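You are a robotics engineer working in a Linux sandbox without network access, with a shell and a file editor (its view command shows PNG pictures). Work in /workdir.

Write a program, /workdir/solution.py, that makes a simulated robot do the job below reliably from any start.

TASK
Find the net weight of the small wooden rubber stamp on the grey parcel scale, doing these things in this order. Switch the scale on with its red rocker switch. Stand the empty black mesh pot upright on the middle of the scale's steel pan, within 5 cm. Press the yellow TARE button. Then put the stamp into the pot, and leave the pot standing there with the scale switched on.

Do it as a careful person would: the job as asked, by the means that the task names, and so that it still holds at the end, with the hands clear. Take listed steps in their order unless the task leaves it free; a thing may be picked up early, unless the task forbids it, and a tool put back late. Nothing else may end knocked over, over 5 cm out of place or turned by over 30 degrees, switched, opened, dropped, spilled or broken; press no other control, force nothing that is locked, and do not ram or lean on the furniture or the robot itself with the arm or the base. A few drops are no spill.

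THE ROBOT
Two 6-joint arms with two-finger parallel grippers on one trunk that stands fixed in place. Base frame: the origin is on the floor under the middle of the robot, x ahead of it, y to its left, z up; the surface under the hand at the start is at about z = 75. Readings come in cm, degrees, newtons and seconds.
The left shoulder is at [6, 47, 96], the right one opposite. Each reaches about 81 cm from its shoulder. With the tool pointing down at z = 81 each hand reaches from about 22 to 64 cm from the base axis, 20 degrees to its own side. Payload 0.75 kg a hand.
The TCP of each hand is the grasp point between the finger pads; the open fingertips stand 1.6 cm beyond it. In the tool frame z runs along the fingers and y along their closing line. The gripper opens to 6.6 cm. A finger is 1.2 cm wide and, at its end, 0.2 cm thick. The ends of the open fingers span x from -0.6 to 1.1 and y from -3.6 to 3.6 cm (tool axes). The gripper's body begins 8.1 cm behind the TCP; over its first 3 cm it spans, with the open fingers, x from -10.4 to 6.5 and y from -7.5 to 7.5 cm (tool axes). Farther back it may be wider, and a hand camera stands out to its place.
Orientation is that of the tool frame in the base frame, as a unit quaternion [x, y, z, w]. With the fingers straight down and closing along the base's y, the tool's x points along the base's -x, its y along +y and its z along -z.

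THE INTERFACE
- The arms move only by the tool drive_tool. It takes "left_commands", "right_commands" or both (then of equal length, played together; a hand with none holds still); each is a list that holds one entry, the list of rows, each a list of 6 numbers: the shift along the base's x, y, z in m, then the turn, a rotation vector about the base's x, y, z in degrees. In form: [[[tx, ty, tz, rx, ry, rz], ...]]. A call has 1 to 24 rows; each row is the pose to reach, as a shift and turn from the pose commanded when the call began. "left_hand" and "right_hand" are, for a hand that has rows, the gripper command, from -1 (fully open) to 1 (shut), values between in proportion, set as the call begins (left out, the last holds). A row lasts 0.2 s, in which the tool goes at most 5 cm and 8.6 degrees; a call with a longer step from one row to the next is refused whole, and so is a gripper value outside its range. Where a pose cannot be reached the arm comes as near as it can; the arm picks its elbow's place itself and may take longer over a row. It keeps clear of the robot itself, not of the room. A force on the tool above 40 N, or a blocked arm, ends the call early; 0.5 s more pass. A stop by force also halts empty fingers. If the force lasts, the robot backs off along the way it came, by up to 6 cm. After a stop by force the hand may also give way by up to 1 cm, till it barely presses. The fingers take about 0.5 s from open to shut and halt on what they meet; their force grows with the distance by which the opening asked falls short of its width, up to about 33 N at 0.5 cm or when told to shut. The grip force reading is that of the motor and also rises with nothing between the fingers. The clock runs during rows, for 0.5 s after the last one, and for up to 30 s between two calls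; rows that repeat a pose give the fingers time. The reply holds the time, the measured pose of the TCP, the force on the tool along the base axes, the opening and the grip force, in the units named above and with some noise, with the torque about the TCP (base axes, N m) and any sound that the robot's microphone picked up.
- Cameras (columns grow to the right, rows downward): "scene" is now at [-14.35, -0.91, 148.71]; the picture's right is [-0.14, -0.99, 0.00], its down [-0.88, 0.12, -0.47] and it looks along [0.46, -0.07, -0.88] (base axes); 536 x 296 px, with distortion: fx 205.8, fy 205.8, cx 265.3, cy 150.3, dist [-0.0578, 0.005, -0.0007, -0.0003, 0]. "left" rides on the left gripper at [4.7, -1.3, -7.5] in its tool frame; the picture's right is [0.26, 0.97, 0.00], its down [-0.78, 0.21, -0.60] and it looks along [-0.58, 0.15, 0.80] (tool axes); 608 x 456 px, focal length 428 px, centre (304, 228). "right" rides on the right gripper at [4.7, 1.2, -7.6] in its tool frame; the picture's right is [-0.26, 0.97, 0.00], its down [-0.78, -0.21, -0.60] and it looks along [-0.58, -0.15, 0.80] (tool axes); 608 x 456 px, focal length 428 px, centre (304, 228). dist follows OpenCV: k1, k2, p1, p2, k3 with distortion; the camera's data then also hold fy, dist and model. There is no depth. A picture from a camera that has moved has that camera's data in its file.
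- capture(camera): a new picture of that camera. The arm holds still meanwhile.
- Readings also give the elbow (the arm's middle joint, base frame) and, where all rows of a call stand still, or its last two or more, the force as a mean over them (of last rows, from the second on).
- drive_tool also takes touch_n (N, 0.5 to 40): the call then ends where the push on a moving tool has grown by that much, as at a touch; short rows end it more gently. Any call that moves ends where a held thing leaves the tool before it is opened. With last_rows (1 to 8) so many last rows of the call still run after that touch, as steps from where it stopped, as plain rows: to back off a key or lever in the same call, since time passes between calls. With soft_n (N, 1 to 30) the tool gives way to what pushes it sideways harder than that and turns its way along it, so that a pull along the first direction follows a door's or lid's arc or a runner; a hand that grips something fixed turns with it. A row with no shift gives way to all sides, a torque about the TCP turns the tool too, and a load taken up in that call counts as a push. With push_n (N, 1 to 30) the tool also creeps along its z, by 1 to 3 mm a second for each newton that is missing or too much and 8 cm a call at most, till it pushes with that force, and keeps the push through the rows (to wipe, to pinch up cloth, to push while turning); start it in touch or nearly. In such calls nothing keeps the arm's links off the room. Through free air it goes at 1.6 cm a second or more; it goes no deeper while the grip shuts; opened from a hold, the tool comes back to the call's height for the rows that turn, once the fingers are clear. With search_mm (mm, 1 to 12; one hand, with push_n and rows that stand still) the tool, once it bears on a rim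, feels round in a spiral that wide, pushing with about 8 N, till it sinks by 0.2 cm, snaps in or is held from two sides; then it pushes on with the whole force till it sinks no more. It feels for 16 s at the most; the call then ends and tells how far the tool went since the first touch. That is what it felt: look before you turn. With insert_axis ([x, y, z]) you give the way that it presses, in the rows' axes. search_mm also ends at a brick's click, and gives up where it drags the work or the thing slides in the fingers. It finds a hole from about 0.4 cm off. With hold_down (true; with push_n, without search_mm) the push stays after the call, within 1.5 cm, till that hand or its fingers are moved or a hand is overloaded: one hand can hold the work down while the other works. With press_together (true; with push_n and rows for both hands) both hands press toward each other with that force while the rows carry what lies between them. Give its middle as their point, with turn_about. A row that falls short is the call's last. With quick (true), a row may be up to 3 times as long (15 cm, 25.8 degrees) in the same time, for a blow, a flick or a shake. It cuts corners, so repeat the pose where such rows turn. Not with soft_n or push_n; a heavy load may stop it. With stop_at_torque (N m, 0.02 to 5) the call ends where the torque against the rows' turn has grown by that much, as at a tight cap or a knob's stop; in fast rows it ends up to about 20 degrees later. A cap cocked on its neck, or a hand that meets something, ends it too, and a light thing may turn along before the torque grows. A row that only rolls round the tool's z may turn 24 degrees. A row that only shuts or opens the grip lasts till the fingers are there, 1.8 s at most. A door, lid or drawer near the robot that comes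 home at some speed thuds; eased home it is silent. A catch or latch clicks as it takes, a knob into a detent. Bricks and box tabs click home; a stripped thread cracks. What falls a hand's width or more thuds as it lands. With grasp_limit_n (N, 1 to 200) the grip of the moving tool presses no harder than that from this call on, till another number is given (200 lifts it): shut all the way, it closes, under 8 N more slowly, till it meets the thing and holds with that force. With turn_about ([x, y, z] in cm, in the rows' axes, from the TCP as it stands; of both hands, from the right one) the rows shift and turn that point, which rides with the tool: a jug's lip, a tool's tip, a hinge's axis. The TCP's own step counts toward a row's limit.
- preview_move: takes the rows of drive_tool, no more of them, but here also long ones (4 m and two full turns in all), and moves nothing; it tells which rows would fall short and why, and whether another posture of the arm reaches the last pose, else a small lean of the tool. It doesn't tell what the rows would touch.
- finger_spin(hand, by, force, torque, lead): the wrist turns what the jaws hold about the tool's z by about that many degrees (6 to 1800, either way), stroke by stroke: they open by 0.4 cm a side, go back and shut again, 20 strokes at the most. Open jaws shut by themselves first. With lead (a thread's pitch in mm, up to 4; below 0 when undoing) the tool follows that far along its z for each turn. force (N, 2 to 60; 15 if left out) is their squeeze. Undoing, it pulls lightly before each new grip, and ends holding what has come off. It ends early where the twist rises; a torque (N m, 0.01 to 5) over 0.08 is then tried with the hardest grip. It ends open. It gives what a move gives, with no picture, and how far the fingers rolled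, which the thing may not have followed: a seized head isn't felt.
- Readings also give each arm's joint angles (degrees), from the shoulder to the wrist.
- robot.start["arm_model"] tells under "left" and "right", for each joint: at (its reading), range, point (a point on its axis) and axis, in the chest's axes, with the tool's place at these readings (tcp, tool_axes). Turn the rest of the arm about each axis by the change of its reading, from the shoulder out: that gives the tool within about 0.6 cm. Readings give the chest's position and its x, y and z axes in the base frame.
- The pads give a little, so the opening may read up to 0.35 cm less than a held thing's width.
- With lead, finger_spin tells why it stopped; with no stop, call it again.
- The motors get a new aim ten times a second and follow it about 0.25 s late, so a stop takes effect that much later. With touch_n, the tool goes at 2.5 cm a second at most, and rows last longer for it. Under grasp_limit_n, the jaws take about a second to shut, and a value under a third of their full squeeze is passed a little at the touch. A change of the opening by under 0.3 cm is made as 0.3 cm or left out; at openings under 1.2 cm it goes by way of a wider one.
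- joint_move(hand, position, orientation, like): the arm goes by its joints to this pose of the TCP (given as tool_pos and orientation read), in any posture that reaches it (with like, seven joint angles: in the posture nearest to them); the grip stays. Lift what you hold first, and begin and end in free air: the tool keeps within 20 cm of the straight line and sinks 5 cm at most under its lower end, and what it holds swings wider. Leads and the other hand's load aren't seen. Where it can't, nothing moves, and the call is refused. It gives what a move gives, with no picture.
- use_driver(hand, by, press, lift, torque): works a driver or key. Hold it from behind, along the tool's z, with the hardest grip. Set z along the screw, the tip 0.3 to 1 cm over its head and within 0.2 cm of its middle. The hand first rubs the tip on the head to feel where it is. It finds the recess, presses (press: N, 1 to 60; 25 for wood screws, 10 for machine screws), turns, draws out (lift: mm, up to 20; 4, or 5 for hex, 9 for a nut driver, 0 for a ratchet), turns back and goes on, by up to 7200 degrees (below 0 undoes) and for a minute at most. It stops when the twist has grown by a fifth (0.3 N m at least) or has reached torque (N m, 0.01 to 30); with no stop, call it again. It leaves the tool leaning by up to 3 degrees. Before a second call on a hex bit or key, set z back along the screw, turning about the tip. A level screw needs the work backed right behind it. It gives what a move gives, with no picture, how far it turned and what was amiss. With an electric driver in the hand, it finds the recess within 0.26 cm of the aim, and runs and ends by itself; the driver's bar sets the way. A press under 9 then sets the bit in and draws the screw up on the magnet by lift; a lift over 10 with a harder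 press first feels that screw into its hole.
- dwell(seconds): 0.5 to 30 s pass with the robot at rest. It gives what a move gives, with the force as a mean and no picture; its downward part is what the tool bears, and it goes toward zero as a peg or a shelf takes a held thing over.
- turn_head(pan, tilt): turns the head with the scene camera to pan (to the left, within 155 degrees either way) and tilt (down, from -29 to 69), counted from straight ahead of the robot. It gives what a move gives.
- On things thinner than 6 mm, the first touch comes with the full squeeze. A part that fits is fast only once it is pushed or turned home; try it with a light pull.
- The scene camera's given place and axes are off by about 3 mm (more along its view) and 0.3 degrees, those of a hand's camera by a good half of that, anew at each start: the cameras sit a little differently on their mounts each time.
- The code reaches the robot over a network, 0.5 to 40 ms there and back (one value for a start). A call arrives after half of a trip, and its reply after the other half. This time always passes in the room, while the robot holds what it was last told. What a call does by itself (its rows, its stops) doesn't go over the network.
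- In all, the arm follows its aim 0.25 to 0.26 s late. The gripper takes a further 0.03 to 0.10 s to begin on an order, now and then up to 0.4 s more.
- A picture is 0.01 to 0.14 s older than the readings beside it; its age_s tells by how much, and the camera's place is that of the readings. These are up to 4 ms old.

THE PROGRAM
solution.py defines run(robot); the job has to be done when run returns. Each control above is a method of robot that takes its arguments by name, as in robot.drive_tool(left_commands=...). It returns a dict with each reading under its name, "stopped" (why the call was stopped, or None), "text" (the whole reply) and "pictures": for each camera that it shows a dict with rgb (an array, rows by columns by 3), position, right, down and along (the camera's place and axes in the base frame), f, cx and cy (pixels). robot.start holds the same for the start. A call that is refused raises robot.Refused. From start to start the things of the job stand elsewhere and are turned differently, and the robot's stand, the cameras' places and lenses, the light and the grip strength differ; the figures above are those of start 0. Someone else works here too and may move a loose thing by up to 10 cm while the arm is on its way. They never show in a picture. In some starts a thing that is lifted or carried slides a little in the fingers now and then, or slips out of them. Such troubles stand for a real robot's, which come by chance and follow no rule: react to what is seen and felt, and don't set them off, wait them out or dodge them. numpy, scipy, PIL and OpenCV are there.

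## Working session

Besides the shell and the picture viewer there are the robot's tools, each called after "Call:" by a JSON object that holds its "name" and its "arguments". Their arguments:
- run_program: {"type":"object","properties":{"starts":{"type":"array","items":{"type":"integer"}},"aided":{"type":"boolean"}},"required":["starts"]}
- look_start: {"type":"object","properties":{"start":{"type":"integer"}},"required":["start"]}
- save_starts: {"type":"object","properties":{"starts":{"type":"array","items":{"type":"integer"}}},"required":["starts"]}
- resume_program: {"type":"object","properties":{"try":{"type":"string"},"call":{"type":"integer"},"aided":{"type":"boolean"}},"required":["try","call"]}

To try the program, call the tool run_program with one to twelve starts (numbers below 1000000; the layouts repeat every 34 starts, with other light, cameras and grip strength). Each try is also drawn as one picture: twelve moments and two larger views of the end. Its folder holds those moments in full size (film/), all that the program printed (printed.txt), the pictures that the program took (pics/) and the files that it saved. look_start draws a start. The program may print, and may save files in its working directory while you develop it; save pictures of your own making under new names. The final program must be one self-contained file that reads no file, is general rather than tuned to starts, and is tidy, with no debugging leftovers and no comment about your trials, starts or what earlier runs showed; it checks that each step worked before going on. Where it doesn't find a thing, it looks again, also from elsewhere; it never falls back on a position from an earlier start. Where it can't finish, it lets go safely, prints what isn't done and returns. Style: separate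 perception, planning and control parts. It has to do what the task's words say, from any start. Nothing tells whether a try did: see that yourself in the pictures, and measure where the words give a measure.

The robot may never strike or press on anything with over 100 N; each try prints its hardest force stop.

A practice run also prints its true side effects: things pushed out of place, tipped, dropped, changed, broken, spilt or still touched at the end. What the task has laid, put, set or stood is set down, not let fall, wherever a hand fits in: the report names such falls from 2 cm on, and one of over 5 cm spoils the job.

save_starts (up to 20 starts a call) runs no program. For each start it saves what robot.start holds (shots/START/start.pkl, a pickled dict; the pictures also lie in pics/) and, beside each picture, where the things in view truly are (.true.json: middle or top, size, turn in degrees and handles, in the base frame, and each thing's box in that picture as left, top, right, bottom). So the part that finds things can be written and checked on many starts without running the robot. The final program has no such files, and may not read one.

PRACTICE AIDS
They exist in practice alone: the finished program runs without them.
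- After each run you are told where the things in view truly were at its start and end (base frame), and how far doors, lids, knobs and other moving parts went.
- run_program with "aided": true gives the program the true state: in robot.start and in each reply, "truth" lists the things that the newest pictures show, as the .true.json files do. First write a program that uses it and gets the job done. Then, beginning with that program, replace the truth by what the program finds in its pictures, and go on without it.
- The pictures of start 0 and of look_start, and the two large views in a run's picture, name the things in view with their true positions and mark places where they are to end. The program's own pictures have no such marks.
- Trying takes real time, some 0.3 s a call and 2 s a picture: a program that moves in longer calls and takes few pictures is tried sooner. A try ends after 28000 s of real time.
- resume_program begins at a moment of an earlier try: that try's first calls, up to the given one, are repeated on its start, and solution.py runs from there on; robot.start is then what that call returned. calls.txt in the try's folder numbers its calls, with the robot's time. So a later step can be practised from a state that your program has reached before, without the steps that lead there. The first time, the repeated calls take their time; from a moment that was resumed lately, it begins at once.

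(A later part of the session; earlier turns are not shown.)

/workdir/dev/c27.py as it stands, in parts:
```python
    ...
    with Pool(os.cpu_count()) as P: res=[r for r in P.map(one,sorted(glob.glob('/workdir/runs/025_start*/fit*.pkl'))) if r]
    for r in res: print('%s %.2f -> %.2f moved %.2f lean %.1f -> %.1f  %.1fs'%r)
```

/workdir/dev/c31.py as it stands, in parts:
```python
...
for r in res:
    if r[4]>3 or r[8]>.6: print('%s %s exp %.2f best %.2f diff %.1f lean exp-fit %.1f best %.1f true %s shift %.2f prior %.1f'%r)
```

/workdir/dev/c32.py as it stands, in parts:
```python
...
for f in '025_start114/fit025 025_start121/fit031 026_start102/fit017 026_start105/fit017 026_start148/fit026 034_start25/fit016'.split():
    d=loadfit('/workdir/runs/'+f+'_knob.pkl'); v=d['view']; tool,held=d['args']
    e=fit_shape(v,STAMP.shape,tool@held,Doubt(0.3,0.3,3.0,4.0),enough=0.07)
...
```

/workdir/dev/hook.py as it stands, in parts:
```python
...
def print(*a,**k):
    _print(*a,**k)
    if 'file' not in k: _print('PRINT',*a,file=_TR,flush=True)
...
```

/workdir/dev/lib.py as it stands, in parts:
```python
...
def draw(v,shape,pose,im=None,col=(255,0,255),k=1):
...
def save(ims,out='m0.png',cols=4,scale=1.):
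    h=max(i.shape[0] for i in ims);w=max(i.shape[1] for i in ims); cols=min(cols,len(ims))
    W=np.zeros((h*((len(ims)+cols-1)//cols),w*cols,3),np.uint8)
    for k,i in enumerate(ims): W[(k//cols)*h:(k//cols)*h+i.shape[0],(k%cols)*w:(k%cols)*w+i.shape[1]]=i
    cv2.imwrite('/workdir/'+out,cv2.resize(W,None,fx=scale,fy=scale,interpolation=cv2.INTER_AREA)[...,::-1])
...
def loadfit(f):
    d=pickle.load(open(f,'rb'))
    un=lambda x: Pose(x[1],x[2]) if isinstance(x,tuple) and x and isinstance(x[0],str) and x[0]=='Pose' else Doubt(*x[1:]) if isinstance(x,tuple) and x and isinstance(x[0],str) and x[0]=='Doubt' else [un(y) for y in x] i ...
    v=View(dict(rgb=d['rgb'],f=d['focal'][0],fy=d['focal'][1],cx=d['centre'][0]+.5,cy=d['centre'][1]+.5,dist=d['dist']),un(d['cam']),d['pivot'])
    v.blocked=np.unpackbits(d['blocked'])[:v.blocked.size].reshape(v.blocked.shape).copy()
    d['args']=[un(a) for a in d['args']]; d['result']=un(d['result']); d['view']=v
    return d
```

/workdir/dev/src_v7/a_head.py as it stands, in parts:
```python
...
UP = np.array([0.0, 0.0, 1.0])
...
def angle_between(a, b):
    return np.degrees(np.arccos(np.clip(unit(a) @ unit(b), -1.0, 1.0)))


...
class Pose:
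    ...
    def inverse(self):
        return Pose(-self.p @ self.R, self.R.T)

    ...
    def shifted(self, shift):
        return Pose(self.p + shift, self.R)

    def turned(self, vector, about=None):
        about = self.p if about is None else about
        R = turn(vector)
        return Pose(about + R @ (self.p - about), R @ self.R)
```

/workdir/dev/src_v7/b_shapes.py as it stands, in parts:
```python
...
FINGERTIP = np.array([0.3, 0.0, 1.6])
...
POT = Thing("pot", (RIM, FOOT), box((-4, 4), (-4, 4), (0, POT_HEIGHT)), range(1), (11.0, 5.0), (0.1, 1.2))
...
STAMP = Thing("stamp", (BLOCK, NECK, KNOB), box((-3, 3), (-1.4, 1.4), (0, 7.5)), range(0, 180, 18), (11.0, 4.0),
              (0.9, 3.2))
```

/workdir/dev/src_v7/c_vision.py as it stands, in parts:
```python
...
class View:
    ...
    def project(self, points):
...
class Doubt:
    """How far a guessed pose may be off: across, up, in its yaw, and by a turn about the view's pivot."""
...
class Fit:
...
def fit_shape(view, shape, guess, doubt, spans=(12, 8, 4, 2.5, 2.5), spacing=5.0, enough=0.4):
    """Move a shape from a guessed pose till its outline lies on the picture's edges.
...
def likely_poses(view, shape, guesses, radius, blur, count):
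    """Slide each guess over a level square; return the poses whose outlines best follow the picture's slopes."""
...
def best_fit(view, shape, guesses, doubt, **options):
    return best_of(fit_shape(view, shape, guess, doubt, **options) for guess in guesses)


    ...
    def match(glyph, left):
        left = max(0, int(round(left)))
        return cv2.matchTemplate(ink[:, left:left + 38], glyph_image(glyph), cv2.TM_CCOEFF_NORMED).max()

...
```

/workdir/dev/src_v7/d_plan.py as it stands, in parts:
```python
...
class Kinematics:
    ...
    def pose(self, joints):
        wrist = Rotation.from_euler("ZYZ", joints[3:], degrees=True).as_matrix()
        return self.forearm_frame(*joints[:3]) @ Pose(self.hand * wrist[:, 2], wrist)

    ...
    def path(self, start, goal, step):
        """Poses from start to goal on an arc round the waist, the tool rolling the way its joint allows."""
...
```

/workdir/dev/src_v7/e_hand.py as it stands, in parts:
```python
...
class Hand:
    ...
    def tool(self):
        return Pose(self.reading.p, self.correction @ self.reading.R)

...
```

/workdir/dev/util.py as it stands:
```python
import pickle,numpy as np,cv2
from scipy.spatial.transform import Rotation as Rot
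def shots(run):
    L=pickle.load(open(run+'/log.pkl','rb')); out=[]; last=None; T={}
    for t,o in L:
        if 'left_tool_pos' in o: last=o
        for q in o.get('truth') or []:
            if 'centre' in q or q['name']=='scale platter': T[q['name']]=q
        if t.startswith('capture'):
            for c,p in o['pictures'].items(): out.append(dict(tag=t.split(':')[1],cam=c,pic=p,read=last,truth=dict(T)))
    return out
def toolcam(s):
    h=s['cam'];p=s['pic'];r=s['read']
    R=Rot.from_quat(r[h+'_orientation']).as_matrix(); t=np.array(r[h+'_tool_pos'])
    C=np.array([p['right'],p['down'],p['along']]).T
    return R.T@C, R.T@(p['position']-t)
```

View /workdir/runs/039_start59/film.png

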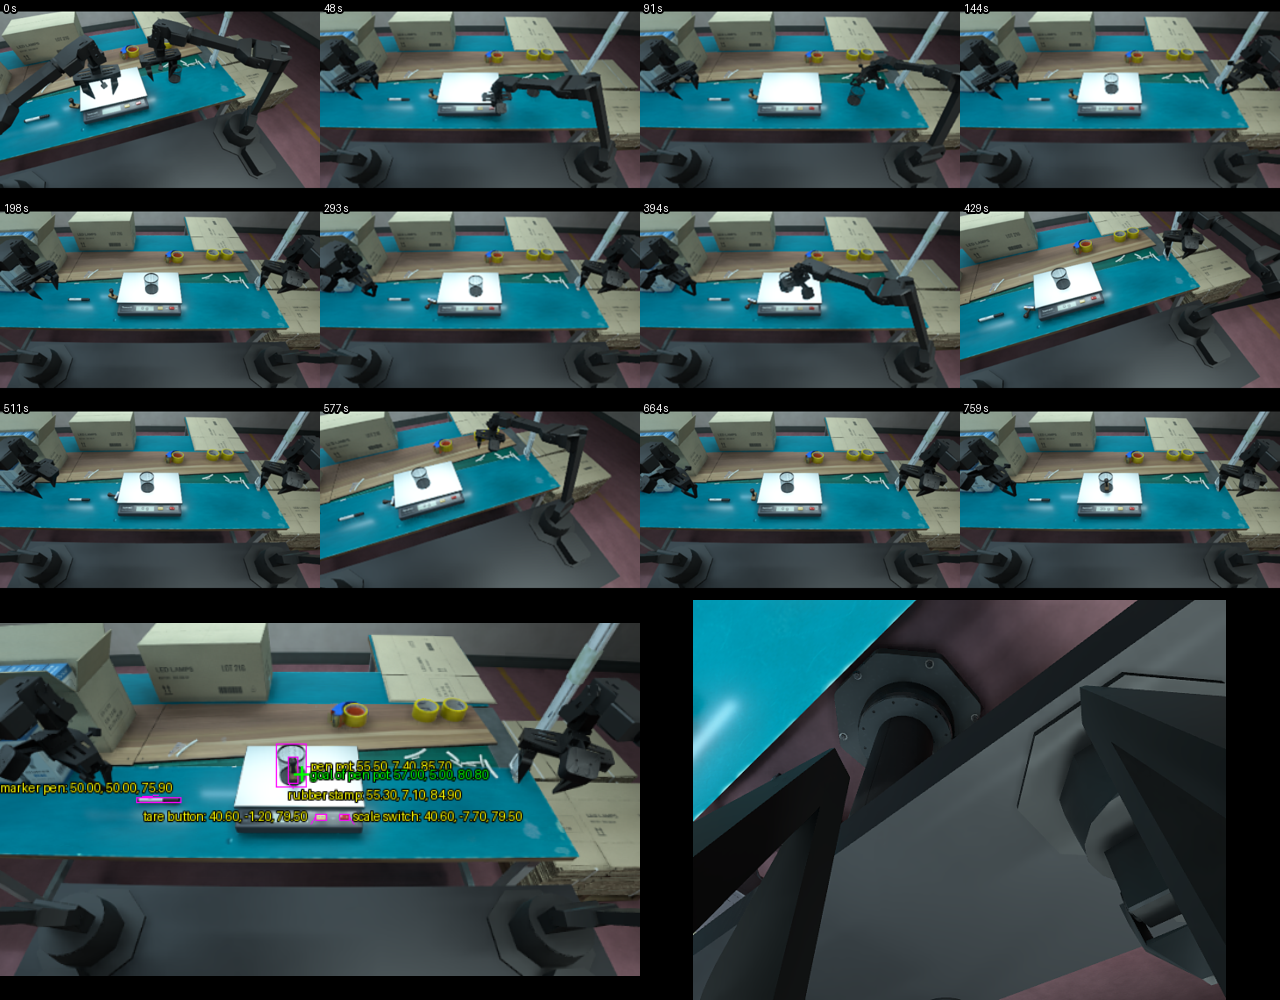

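```bash
cd /workdir/dev && cat > c35.py <<'E'
from lib import *
ims=[]
for f in sys.argv[1:]:
    d=loadfit('/workdir/runs/'+f+'_knob.pkl'); v=d['view']; tool,held=d['args']
    e=fit_shape(v,STAMP.shape,tool@held,Doubt(0.3,0.3,3.0,4.0),enough=0.07)
    print(f,'known %.2f'%e.score,e.support,e.visible,'lean %.1f'%e.pose.lean,'best %.2f'%d['score'], (tool.inverse@(tool@held))((0,0,6.2)),(tool.inverse@e.pose)((0,0,6.2)),(tool.inverse@d['result'])((0,0,6.2)))
    im=draw(v,STAMP.shape,d['result'],k=2); im=draw(v,STAMP.shape,e.pose,im,(0,255,0),k=2); im=draw(v,STAMP.shape,tool@held,im,(255,255,0),k=2)
    u=(v.project(e.pose((0,0,3.5)))*2).astype(int); x=int(np.clip(u[0]-280,0,1216-560)); y=int(np.clip(u[1]-230,0,912-460))
    im=im[y:y+460,x:x+560].copy(); cv2.putText(im,f,(3,15),0,.5,(255,255,0),1); ims.append(im)
save(ims,cols=3)
E
grep -h 'find_held' ../runs/039_start93/trace.txt ../runs/039_start59/trace.txt | grep knob | cut -c1-130; python3 c35.py 039_start59/fit019 039_start59/fit020 039_start59/fit024 034_start25/fit016 $(cd ../runs; for s in 93 63; do echo 039_start$s/$(grep 'knob find_held' 039_start$s/trace.txt | head -1 | cut -c1-6); done)
```

```text
fit016_knob find_held #119 score 0.85 block 1.00/0.30 knob 0.69/0.65 p [52.11 29.01 82.68] lean 0.8 
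fit017_knob find_held #123 score 0.83 block 1.00/0.28 knob 0.67/0.62 p [51.54  6.31 93.15] lean 0.9 
fit019_knob find_held #126 score 0.80 block 0.95/0.30 knob 0.66/0.67 p [53.19  3.46 92.15] lean 0.5 
fit021_knob find_held #133 score 0.76 block 0.89/0.31 knob 0.62/0.71 p [53.73  3.3  92.69] lean 1.7 
fit024_knob find_held #142 score 0.75 block 0.82/0.30 knob 0.68/0.71 p [53.74  3.37 89.48] lean 0.3 
fit019_knob find_held #133 score 0.82 block 1.00/0.20 knob 0.64/0.63 p [53.35 29.77 83.31] lean 8.0 
fit020_knob find_held #137 score 0.91 block 1.00/0.22 knob 0.82/0.64 p [51.39  6.22 93.03] lean 1.5 
fit022_knob find_held #144 score 0.87 block 1.00/0.22 knob 0.74/0.63 p [53.66  3.9  92.6 ] lean 0.4 
fit024_knob find_held #148 score 0.85 block 1.00/0.23 knob 0.71/0.65 p [53.93  3.85 92.76] lean 1.8 
fit046_knob find_held #341 score 0.70 block 0.89/0.34 knob 0.51/0.65 p [52.99 25.32 84.3 ] lean 85.6 
fit047_knob find_held #346 score 0.88 block 1.00/0.34 knob 0.76/0.65 p [52.99 28.78 77.98] lean 0.5 
fit048_knob find_held #349 score 0.82 block 1.00/0.33 knob 0.63/0.63 p [53.14 28.51 76.85] lean 0.9 
fit053_knob find_held #384 score 0.85 block 0.98/0.60 knob 0.72/0.69 p [53.14 28.91 83.11] lean 2.8 
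fit054_knob find_held #388 score 0.87 block 0.98/0.59 knob 0.76/0.64 p [53.    8.9  92.94] lean 2.6 
fit056_knob find_held #395 score 0.79 block 0.83/0.60 knob 0.75/0.69 p [54.94  6.62 92.56] lean 1.6 
fit058_knob find_held #404 score 0.77 block 0.85/0.60 knob 0.69/0.68 p [55.3   6.37 92.65] lean 0.0 
fit061_knob find_held #414 score 0.80 block 0.83/0.60 knob 0.77/0.68 p [55.12  6.49 89.11] lean 0.7 
039_start59/fit019 known 0.75 {'block': np.float64(0.8666666666666667), 'knob': np.float64(0.6346153846153846)} {'block': np.float64(0.26785714285714285), 'knob': np.float64(0.6753246753246753)} lean 1.8 best 0.82 [ 0.36 -0.    0.92] [0.31 0.08 1.01] [ 0.24 -0.12  0.83]
039_start59/fit020 known 0.91 {'block': np.float64(1.0), 'knob': np.float64(0.8235294117647058)} {'block': np.float64(0.21568627450980393), 'knob': np.float64(0.6375)} lean 1.5 best 0.91 [ 0.24 -0.12  0.83] [ 0.25 -0.1   0.75] [ 0.25 -0.1   0.75]
039_start59/fit024 known 0.85 {'block': np.float64(1.0), 'knob': np.float64(0.7058823529411765)} {'block': np.float64(0.22641509433962265), 'knob': np.float64(0.6455696202531646)} lean 1.8 best 0.85 [ 0.24 -0.11  0.82] [ 0.26 -0.08  0.79] [ 0.26 -0.08  0.79]
034_start25/fit016 known 0.76 {'block': np.float64(0.9230769230769231), 'knob': np.float64(0.603448275862069)} {'block': np.float64(0.25), 'knob': np.float64(0.7341772151898734)} lean 1.9 best 0.78 [0.4  0.08 0.82] [0.49 0.15 0.99] [0.16 0.1  1.57]
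039_start93/fit016 known 0.85 {'block': np.float64(1.0), 'knob': np.float64(0.6938775510204082)} {'block': np.float64(0.30303030303030304), 'knob': np.float64(0.6533333333333333)} lean 0.8 best 0.85 [ 0.42 -0.08  0.82] [ 0.31 -0.01  0.77] [ 0.31 -0.01  0.77]
039_start63/fit016 known 0.74 {'block': np.float64(0.8461538461538461), 'knob': np.float64(0.6415094339622641)} {'block': np.float64(0.45614035087719296), 'knob': np.float64(0.7361111111111112)} lean 2.1 best 0.74 [0.26 0.06 1.02] [0.2  0.15 1.15] [0.2  0.15 1.15]
```

View /workdir/m0.png

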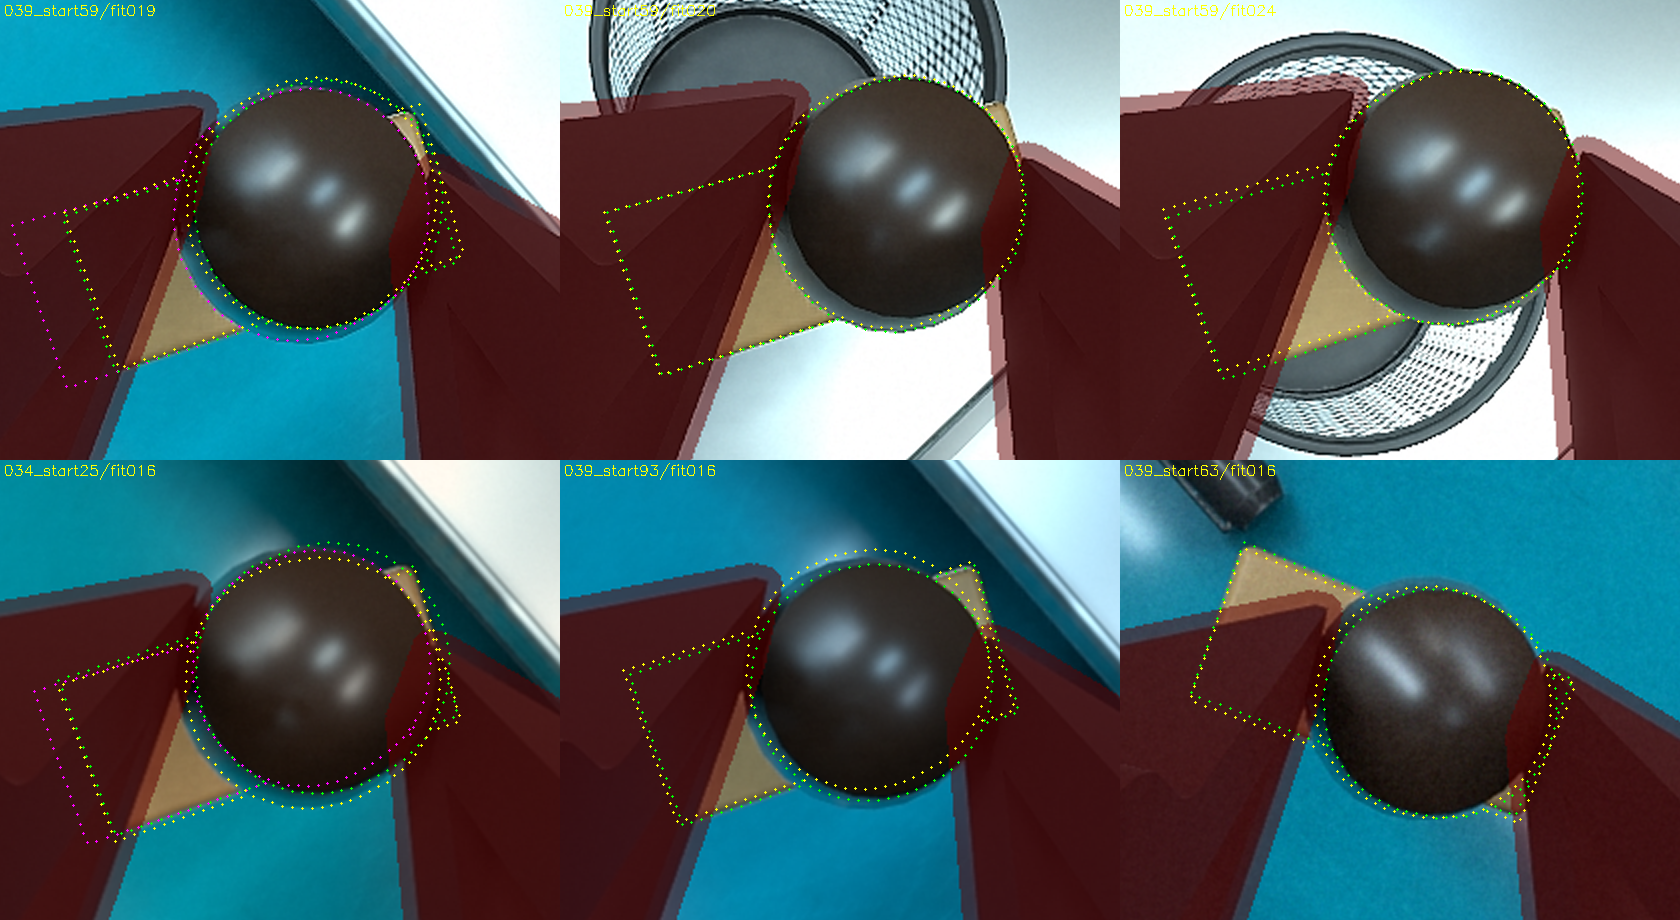

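```bash
cd /workdir/dev && cat > c36.py <<'E'
from lib import *
import glob,re,sys
from multiprocessing import Pool
def ev(f): return sum(f.support[k]*f.visible[k] for k in f.support)
def one(a):
    f,tt=a
    d=loadfit(f); view=d['view']; tool,held=d['args']; shape=STAMP.shape if d['shape']=='knob' else POT.shape
    expected, closing, pivot = tool @ held, tool.R[:, 1], tool(FINGERTIP / 2)
    doubt = Doubt(0.3, 0.3, 3.0, 4.0)
    known = fit_shape(view, shape, expected, doubt, enough=0.07)
    guesses = [expected.turned(swing * closing + lean * np.cross(closing, UP), pivot).shifted(-drop * UP)
                   for swing, lean, drop in product(range(-14, 15, 7), (0, -5, 5), (0.0, 0.8))]
    new = best_fit(view, shape, likely_poses(view, shape, guesses, 1.0, 3.5, 6), doubt, enough=0.07)
    return f[14:-4],known.score,new.score,ev(known),ev(new),known.pose.lean,new.pose.lean,tt,np.linalg.norm(known.pose.p-new.pose.p),angle_between(known.pose.R[:,2],new.pose.R[:,2])
jobs=[]
for R in sorted(glob.glob('/workdir/runs/02[2-9]_start*')+glob.glob('/workdir/runs/03*_start*')):
    if not os.path.exists(R+'/trace.txt'): continue
    for l in open(R+'/trace.txt'):
        m=re.match(r'(fit\d+_\w+) find_held (.* tilt (\S+))?',l)
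        if m and os.path.exists(R+'/'+m[1]+'.pkl'): jobs.append((R+'/'+m[1]+'.pkl',m[3]))
with Pool(2) as p: res=p.map(one,jobs)
pickle.dump(res,open('/tmp/c36.pkl','wb'))
print(len(res))
for r in sorted(res,key=lambda r:(r[0][-4:],r[2]-r[1])):
    if r[2]>r[1]+.04 and (r[0].endswith('knob') or r[2]<r[1]+.2 or r[4]<r[3]+.05): print('%s score %.2f>%.2f ev %.2f>%.2f lean %.1f>%.1f true %s shift %.2f diff %.1f'%r)
E
time python3 c36.py
```

```text
424
039_start62/fit008_foot score 0.96>1.00 ev 0.51>0.51 lean 1.3>0.4 true None shift 0.02 diff 1.3
039_start59/fit030_foot score 0.84>0.89 ev 0.45>0.38 lean 2.0>1.8 true None shift 0.23 diff 0.5
034_start28/fit007_foot score 0.93>1.00 ev 0.53>0.54 lean 1.5>1.0 true 2 shift 0.02 diff 1.3
039_start61/fit008_foot score 0.83>0.92 ev 0.29>0.39 lean 0.1>1.9 true None shift 0.35 diff 1.8
025_start114/fit008_foot score 0.91>1.00 ev 0.50>0.62 lean 12.6>13.6 true 16 shift 0.30 diff 1.1
026_start108/fit008_foot score 0.88>0.97 ev 0.47>0.48 lean 0.5>1.1 true 1 shift 0.53 diff 1.1
039_start67/fit007_foot score 0.76>0.88 ev 0.53>0.59 lean 1.4>0.4 true None shift 0.36 diff 1.2
039_start63/fit007_foot score 0.75>0.86 ev 0.48>0.50 lean 3.7>4.3 true None shift 0.48 diff 5.1
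025_start114/fit013_foot score 0.78>0.90 ev 0.50>0.56 lean 1.6>2.5 true 1 shift 0.33 diff 1.8
025_start115/fit008_foot score 0.61>0.77 ev 0.53>0.61 lean 13.0>10.2 true 10 shift 1.00 diff 2.7
025_start115/fit007_foot score 0.57>0.73 ev 0.46>0.51 lean 4.1>5.3 true 1 shift 0.67 diff 3.4
025_start119/fit007_foot score 0.77>0.94 ev 0.46>0.48 lean 3.1>0.6 true 1 shift 0.02 diff 3.7
026_start104/fit010_foot score 0.80>0.96 ev 0.37>0.47 lean 0.6>2.8 true 2 shift 0.57 diff 2.8
034_start29/fit007_foot score 0.72>0.89 ev 0.52>0.45 lean 5.1>0.9 true 7 shift 0.32 diff 6.0
026_start104/fit008_foot score 0.73>0.96 ev 0.45>0.49 lean 0.9>0.5 true 2 shift 0.06 diff 1.4
025_start117/fit009_foot score 0.76>1.00 ev 0.47>0.52 lean 3.1>2.8 true 3 shift 0.06 diff 4.0
026_start102/fit007_foot score 0.75>1.00 ev 0.38>0.41 lean 2.4>3.7 true 3 shift 0.27 diff 3.6
025_start122/fit007_foot score 0.75>1.00 ev 0.43>0.47 lean 3.4>0.9 true 1 shift 0.03 diff 4.1
039_start100/fit007_foot score 0.69>0.97 ev 0.39>0.40 lean 4.0>4.0 true None shift 0.31 diff 2.4
034_start24/fit007_foot score 0.72>1.00 ev 0.40>0.42 lean 3.5>0.9 true 1 shift 0.13 diff 3.7
039_start64/fit007_foot score 0.72>1.00 ev 0.49>0.53 lean 2.9>0.6 true None shift 0.09 diff 3.3
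039_start65/fit007_foot score 0.70>1.00 ev 0.45>0.48 lean 3.6>1.1 true None shift 0.04 diff 3.8
039_start60/fit008_foot score 0.60>0.92 ev 0.40>0.44 lean 15.8>13.3 true None shift 0.16 diff 2.5
034_start25/fit007_foot score 0.67>1.00 ev 0.41>0.46 lean 2.8>3.6 true 4 shift 0.04 diff 4.2
025_start125/fit008_foot score 0.64>0.98 ev 0.44>0.49 lean 3.0>3.1 true 2 shift 0.55 diff 5.3
026_start105/fit007_foot score 0.65>1.00 ev 0.39>0.44 lean 5.2>6.3 true 6 shift 0.11 diff 4.2
039_start66/fit009_foot score 0.57>0.94 ev 0.32>0.36 lean 1.7>0.7 true None shift 0.35 diff 1.0
039_start61/fit007_foot score 0.42>0.85 ev 0.26>0.31 lean 2.3>1.1 true None shift 0.31 diff 1.6
026_start105/fit016_knob score 0.79>0.83 ev 1.13>1.19 lean 0.5>0.7 true 0 shift 0.02 diff 0.4
034_start25/fit017_knob score 0.65>0.70 ev 0.58>0.59 lean 1.1>1.2 true 7 shift 0.01 diff 0.1
039_start100/fit019_knob score 0.75>0.79 ev 0.93>1.00 lean 0.3>1.8 true None shift 0.18 diff 2.1
025_start125/fit023_knob score 0.77>0.82 ev 1.01>1.04 lean 0.4>1.0 true 1 shift 0.05 diff 1.1
039_start61/fit021_knob score 0.73>0.78 ev 1.23>1.30 lean 0.5>1.4 true None shift 0.04 diff 1.2
032_start41/fit016_knob score 0.77>0.82 ev 1.04>1.14 lean 0.9>1.2 true 0 shift 0.07 diff 0.3
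025_start121/fit036_knob score 0.88>0.93 ev 1.44>1.51 lean 0.4>0.3 true 2 shift 0.01 diff 0.1
023_start79/fit009_knob score 0.87>0.93 ev 0.84>0.91 lean 0.5>3.1 true 10 shift 0.31 diff 2.8
025_start123/fit027_knob score 0.80>0.86 ev 1.10>1.18 lean 0.1>1.5 true 1 shift 0.04 diff 1.3
030_start41/fit005_knob score 0.72>0.77 ev 0.88>0.85 lean 2.4>1.3 true 1 shift 0.09 diff 1.3
026_start152/fit016_knob score 0.78>0.83 ev 1.08>1.15 lean 0.7>0.8 true 1 shift 0.04 diff 0.2
026_start148/fit031_knob score 0.86>0.93 ev 0.77>0.78 lean 1.5>1.3 true 4 shift 0.03 diff 0.3
024_start79/fit017_knob score 0.80>0.87 ev 1.03>1.05 lean 0.5>1.7 true 3 shift 0.10 diff 1.5
026_start152/fit021_knob score 0.76>0.82 ev 1.06>1.17 lean 0.2>0.7 true 0 shift 0.11 diff 0.7
034_start29/fit019_knob score 0.72>0.79 ev 1.06>1.10 lean 0.2>1.6 true 2 shift 0.04 diff 1.8
026_start157/fit018_knob score 0.70>0.77 ev 0.93>1.02 lean 0.9>1.1 true 3 shift 0.03 diff 0.2
039_start59/fit019_knob score 0.75>0.82 ev 0.66>0.60 lean 1.8>8.0 true None shift 0.93 diff 6.2
039_start58/fit016_knob score 0.80>0.89 ev 1.08>1.18 lean 0.6>0.6 true None shift 0.04 diff 0.1
039_start66/fit023_knob score 0.72>0.80 ev 0.90>1.02 lean 0.2>0.2 true None shift 0.10 diff 0.4
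025_start118/fit017_knob score 0.76>0.85 ev 1.13>1.25 lean 2.4>2.7 true 3 shift 0.09 diff 1.9
026_start156/fit021_knob score 0.60>0.69 ev 0.91>1.05 lean 2.0>2.6 true 6 shift 0.16 diff 0.8
025_start119/fit021_knob score 0.66>0.76 ev 0.77>0.74 lean 2.1>0.5 true 1 shift 0.04 diff 1.6
031_start79/fit027_knob score 0.72>0.82 ev 0.98>1.04 lean 0.9>2.3 true 2 shift 0.08 diff 1.5
026_start104/fit025_knob score 0.80>0.90 ev 0.97>1.07 lean 1.2>1.5 true 1 shift 0.08 diff 0.3
023_start79/fit004_knob score 0.55>0.68 ev 0.72>0.85 lean 88.0>84.5 true 87 shift 0.35 diff 3.9
real	1m8.790s
user	2m12.101s
sys	0m2.688s
```

```bash
cd /workdir && python3 - <<'E'
import glob,re
out=[]
for R in sorted(glob.glob('/workdir/runs/02[5-9]_start*')+glob.glob('/workdir/runs/03*_start*')):
    try: L=open(R+'/trace.txt').read().split('\n')
    except: continue
    for i,l in enumerate(L):
        if l.startswith('LOWERING'):
            fs=[x for x in L[:i] if '_foot find_close' in x][-4:]
            out.append((float(re.search(r'lean (\S+)',fs[-1])[1]),R[-12:],[re.search(r'lean (\S+)',x)[1] for x in fs],[re.search(r'score (\S+)',x)[1] for x in fs]))
for o in sorted(out)[-12:]: print(o)
print(len(out))
E
T=runs/039_start59/trace.txt; sed -n 208,232p $T | cut -c1-170
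```

```text
(1.1, '/039_start61', ['2.5', '1.0', '0.1', '1.1'], ['0.89', '0.98', '0.98', '0.89'])
(1.3, '025_start121', ['3.2', '2.5', '0.5', '1.3'], ['0.85', '0.96', '0.94', '0.91'])
(1.4, '025_start120', ['4.5', '1.4', '1.7', '1.4'], ['0.92', '0.93', '1.00', '0.92'])
(1.7, '025_start120', ['0.4', '4.5', '1.4', '1.7'], ['0.94', '0.92', '0.93', '1.00'])
(1.8, '/034_start32', ['3.2', '2.4', '0.3', '1.8'], ['0.98', '1.00', '0.94', '0.95'])
(2.1, '/034_start25', ['2.9', '0.7', '1.9', '2.1'], ['0.89', '0.92', '0.95', '0.92'])
(2.2, '025_start122', ['2.0', '4.2', '4.8', '2.2'], ['0.99', '0.80', '0.69', '0.86'])
(4.3, '/039_start66', ['3.1', '2.3', '4.0', '4.3'], ['0.96', '0.99', '0.94', '0.98'])
(4.5, '026_start156', ['2.3', '3.9', '0.6', '4.5'], ['1.00', '0.73', '0.85', '0.98'])
(4.8, '025_start122', ['0.3', '2.0', '4.2', '4.8'], ['0.96', '0.99', '0.80', '0.69'])
(5.9, '/034_start28', ['4.2', '2.1', '7.1', '5.9'], ['1.00', '0.88', '0.91', '0.99'])
(9.1, '/039_start59', ['3.5', '2.6', '0.2', '9.1'], ['0.96', '1.00', '1.00', '0.87'])
58
PRINT Setback: the left hand has come down on something.
 #162 t=261.9 l n=5 d=[-1.33  1.5   7.29]  -> [51.41, 3.25, 96.93] F [14.7, -13.7, -1.4] op 2.53 32.5 e38 
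 #163 t=263.2 l n=4 d=[0.69 0.21 2.88]  -> [51.9, 3.45, 99.06] F [0.4, -1.4, -7.4] op 2.53 31.9 e38 
 #164 t=266.9 l n=16 d=[ 0.13 26.19  0.05]  -> [52.09, 29.68, 101.07] F [16.1, -4.0, 2.2] op 2.53 32.2 e87 
 #165 t=269.7 l n=11 d=[ -0.13  -0.06 -16.74]  -> [51.89, 29.78, 86.24] F [3.6, 0.1, 5.8] op 2.53 31.6 e101 
 #166 t=270.8 l n=3 d=[ 0.26 -0.28 -1.66]  -> [52.44, 30.32, 84.92] F [-14.0, 9.9, 13.0] op 2.62 32.4 e100 
 #167 t=272.0 l n=3 d=[-0.2  -0.77 -0.32]  -> [52.64, 30.36, 84.64] F [-10.5, 15.3, 14.2] op 2.64 31.7 e99 
 #168 t=273.1 l n=3 d=[-0.51 -0.78 -0.03]  -> [52.64, 30.33, 84.63] F [-4.4, 20.2, 10.7] op 2.64 31.7 e99 
 #169 t=274.2 l n=3 d=[-0.41 -0.78  0.35]  -> [52.61, 30.27, 84.71] F [4.1, 20.3, 8.4] op 2.62 31.8 e99 
 #170 t=275.3 l n=3 d=[-0.49 -0.69 -0.61]  -> [52.6, 30.22, 84.71] F [-0.3, 26.4, 12.8] op 2.62 31.7 e99 
 #171 t=276.4 l n=3 d=[-0.38 -0.66 -0.21]  -> [52.58, 30.17, 84.68] F [2.5, 30.1, 12.6] op 2.62 31.8 e99 
   HELD [-3.53 -0.72  5.66] moved [0. 0. 0.] turned [0. 0. 0.]
 #173 t=278.7 l n=7 d=[-0.11 -0.65 -0.28]  -> [51.55, 25.78, 85.28] F [11.8, 5.2, 10.2] op 1.98 31.8 e102 
 #174 t=280.6 l n=7 d=[ 0.5   3.6  -1.67]  -> [51.6, 27.05, 84.68] F [0.9, -5.3, 16.4] op 1.98 31.4 e103 
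SETBACK the left hand has come down on something
 #175 t=281.7 l n=3 d=[ 0.01 -0.   -0.24]  -> [51.61, 27.09, 84.68] F [-3.1, -3.7, 18.3] op 1.98 31.9 e103 
 #176 t=282.9 l n=3 d=[-0.01 -0.02 -0.25]  -> [51.64, 27.17, 84.64] F [-2.1, -4.4, 21.1] op 1.98 31.4 e103 
 #177 t=284.4 l n=3 d=[0. 0. 0.] g=0.22 -> [51.49, 27.97, 83.65] F [-4.4, -1.1, 17.6] op 2.78 12.6 e104 
 #178 t=285.9 l n=5 d=[ 0.5  -0.28  7.78]  -> [50.46, 28.55, 85.8] F [-4.8, 0.4, -0.2] op 2.54 0.0 e103 stopped in row 3 (left hand): the held thing left the tool; the co
SETBACK a force has stopped the left arm
PRINT Setback: a force has stopped the left arm.
 #179 t=287.2 l n=3 d=[0. 0. 0.] g=0.03 -> [50.42, 28.54, 85.78] F [-3.4, -0.4, -0.2] op 3.24 0.0 e103 
 #180 t=289.1 l n=7 d=[ 0.06 -0.02 12.1 ]  -> [50.6, 28.57, 96.47] F [-0.8, -0.3, -9.2] op 3.24 0.0 e94 
 #181 t=290.4 l n=3 d=[0. 0. 0.] g=-1.00 -> [50.59, 28.63, 96.61] F [1.8, -1.1, -7.9] op 6.6 0.0 e94 
 #182 t=292.9 l n=10 d=[-21.83  15.69   7.84]  -> [29.37, 44.34, 106.16] F [9.7, -1.3, 3.5] op 6.6 0.0 e105 
```

```bash
cd /workdir && ls && wc -l src/*.py && cat mk.sh && cat dev/ed.py && grep -n "def find_held" -A45 src/c_vision.py
```

```text
chk.py
dev
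m0.png
m1.png
m2.png
m3.png
mk.sh
pics
runs
shots
solution.py
src
start0
summ.py
   84 src/a_head.py
  139 src/b_shapes.py
  364 src/c_vision.py
  376 src/d_plan.py
  248 src/e_hand.py
  391 src/f_job.py
 1602 total
#!/bin/sh
cd /workdir
if [ "$1" = final ]; then cat src/*.py > solution.py; else cat src/*.py dev/hook.py > solution.py; fi
python3 -c "import ast;ast.parse(open('solution.py').read())"
def sub(f,a,b):
    s=open(f).read(); assert s.count(a)==1,(f,a,s.count(a)); open(f,'w').write(s.replace(a,b))
def cut(f,a,b,new=''):
    s=open(f).read(); i=s.index(a); j=s.index(b,i) if b else len(s); open(f,'w').write(s[:i]+new+s[j:])
A,S,V,P,H,J=['/workdir/src/'+n+'.py' for n in('a_head','b_shapes','c_vision','d_plan','e_hand','f_job')]
260:def find_held(view, shape, tool, held):
261-    """A thing in the fingers, which may have shifted, swung about the fingertips or slid down; or None.
262-
263-    The fingers hide much of it, so a new pose has to fit clearly better than the known one."""
264-    expected, closing, pivot = tool @ held, tool.R[:, 1], tool(FINGERTIP / 2)
265-    doubt = Doubt(0.3, 0.3, 3.0, 4.0)
266-    known = fit_shape(view, shape, expected, doubt, enough=0.07)
267-    for swings in (range(-14, 15, 7), range(-49, 50, 7)):
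268-        guesses = [expected.turned(swing * closing + lean * np.cross(closing, UP), pivot).shifted(-drop * UP)
269-                   for swing, lean, drop in product(swings, (0, -5, 5), (0.0, 0.8))]
270-        new = best_fit(view, shape, likely_poses(view, shape, guesses, 1.0, 3.5, 6), doubt, enough=0.07)
271-        fit = new if new.score > known.score + 0.06 else known
272-        if fit.score > 0.65 and min(fit.support.values()) > 0.35:
273-            return fit
274-    return None
275-
276-
277-def is_wrong_way_round(view, pot):
278-    """Whether a lying pot's pose has the mouth at the darker end, where the foot is."""
279-    foot, mouth = (view.mean_at("black", pot(lathe((1, z), (2, z), (3, z)))) for z in (POT_FLOOR, POT_HEIGHT))
280-    return mouth > foot
281-
282-
283-def polished(view, shape, fit):
284-    """A fit, or a better one from tipping it a little: an outline can catch on the pattern of the pot's mesh."""
285-    for _ in range(2):
286-        ends = [fit.pose(part.corners.mean(0)) for part in (shape[0], shape[-1])]
287-        guesses = [fit.pose.turned(turn(UP * a) @ (2.0, 0, 0), end) for a in range(0, 360, 90) for end in ends]
288-        fit = best_of([fit, best_fit(view, shape, guesses, HAND_DOUBT, spans=(4, 2.5, 2.5))])
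289-    return fit
290-
291-
292-def find_at_rest(view, thing, point, radius):
293-    """A thing in a hand camera's picture, standing or lying within a radius of a point."""
294-    ways = (False,) if thing is SCALE else (False, True)
295-    fits = (find_anywhere(view, thing.shape, thing.postures(point, lying), radius) for lying in ways)
296-    fit = best_of(polished(view, thing.shape, fit) for fit in fits)
297-    if thing is POT and is_lying(fit.pose) and is_wrong_way_round(view, fit.pose):
298-        return find_close(view, POT.shape, fit.pose.turned(180 * UP, fit.pose(POT.middle)), 1.5)
299-    return fit
300-
301-
302-def wood_in_pot(view, pot):
303-    """The share of the pot's floor, as far as it shows through the mouth, that is covered with wood; or None."""
304-    inside = view.blocked == 0
305-    for height in (POT_FLOOR, POT_HEIGHT):
```

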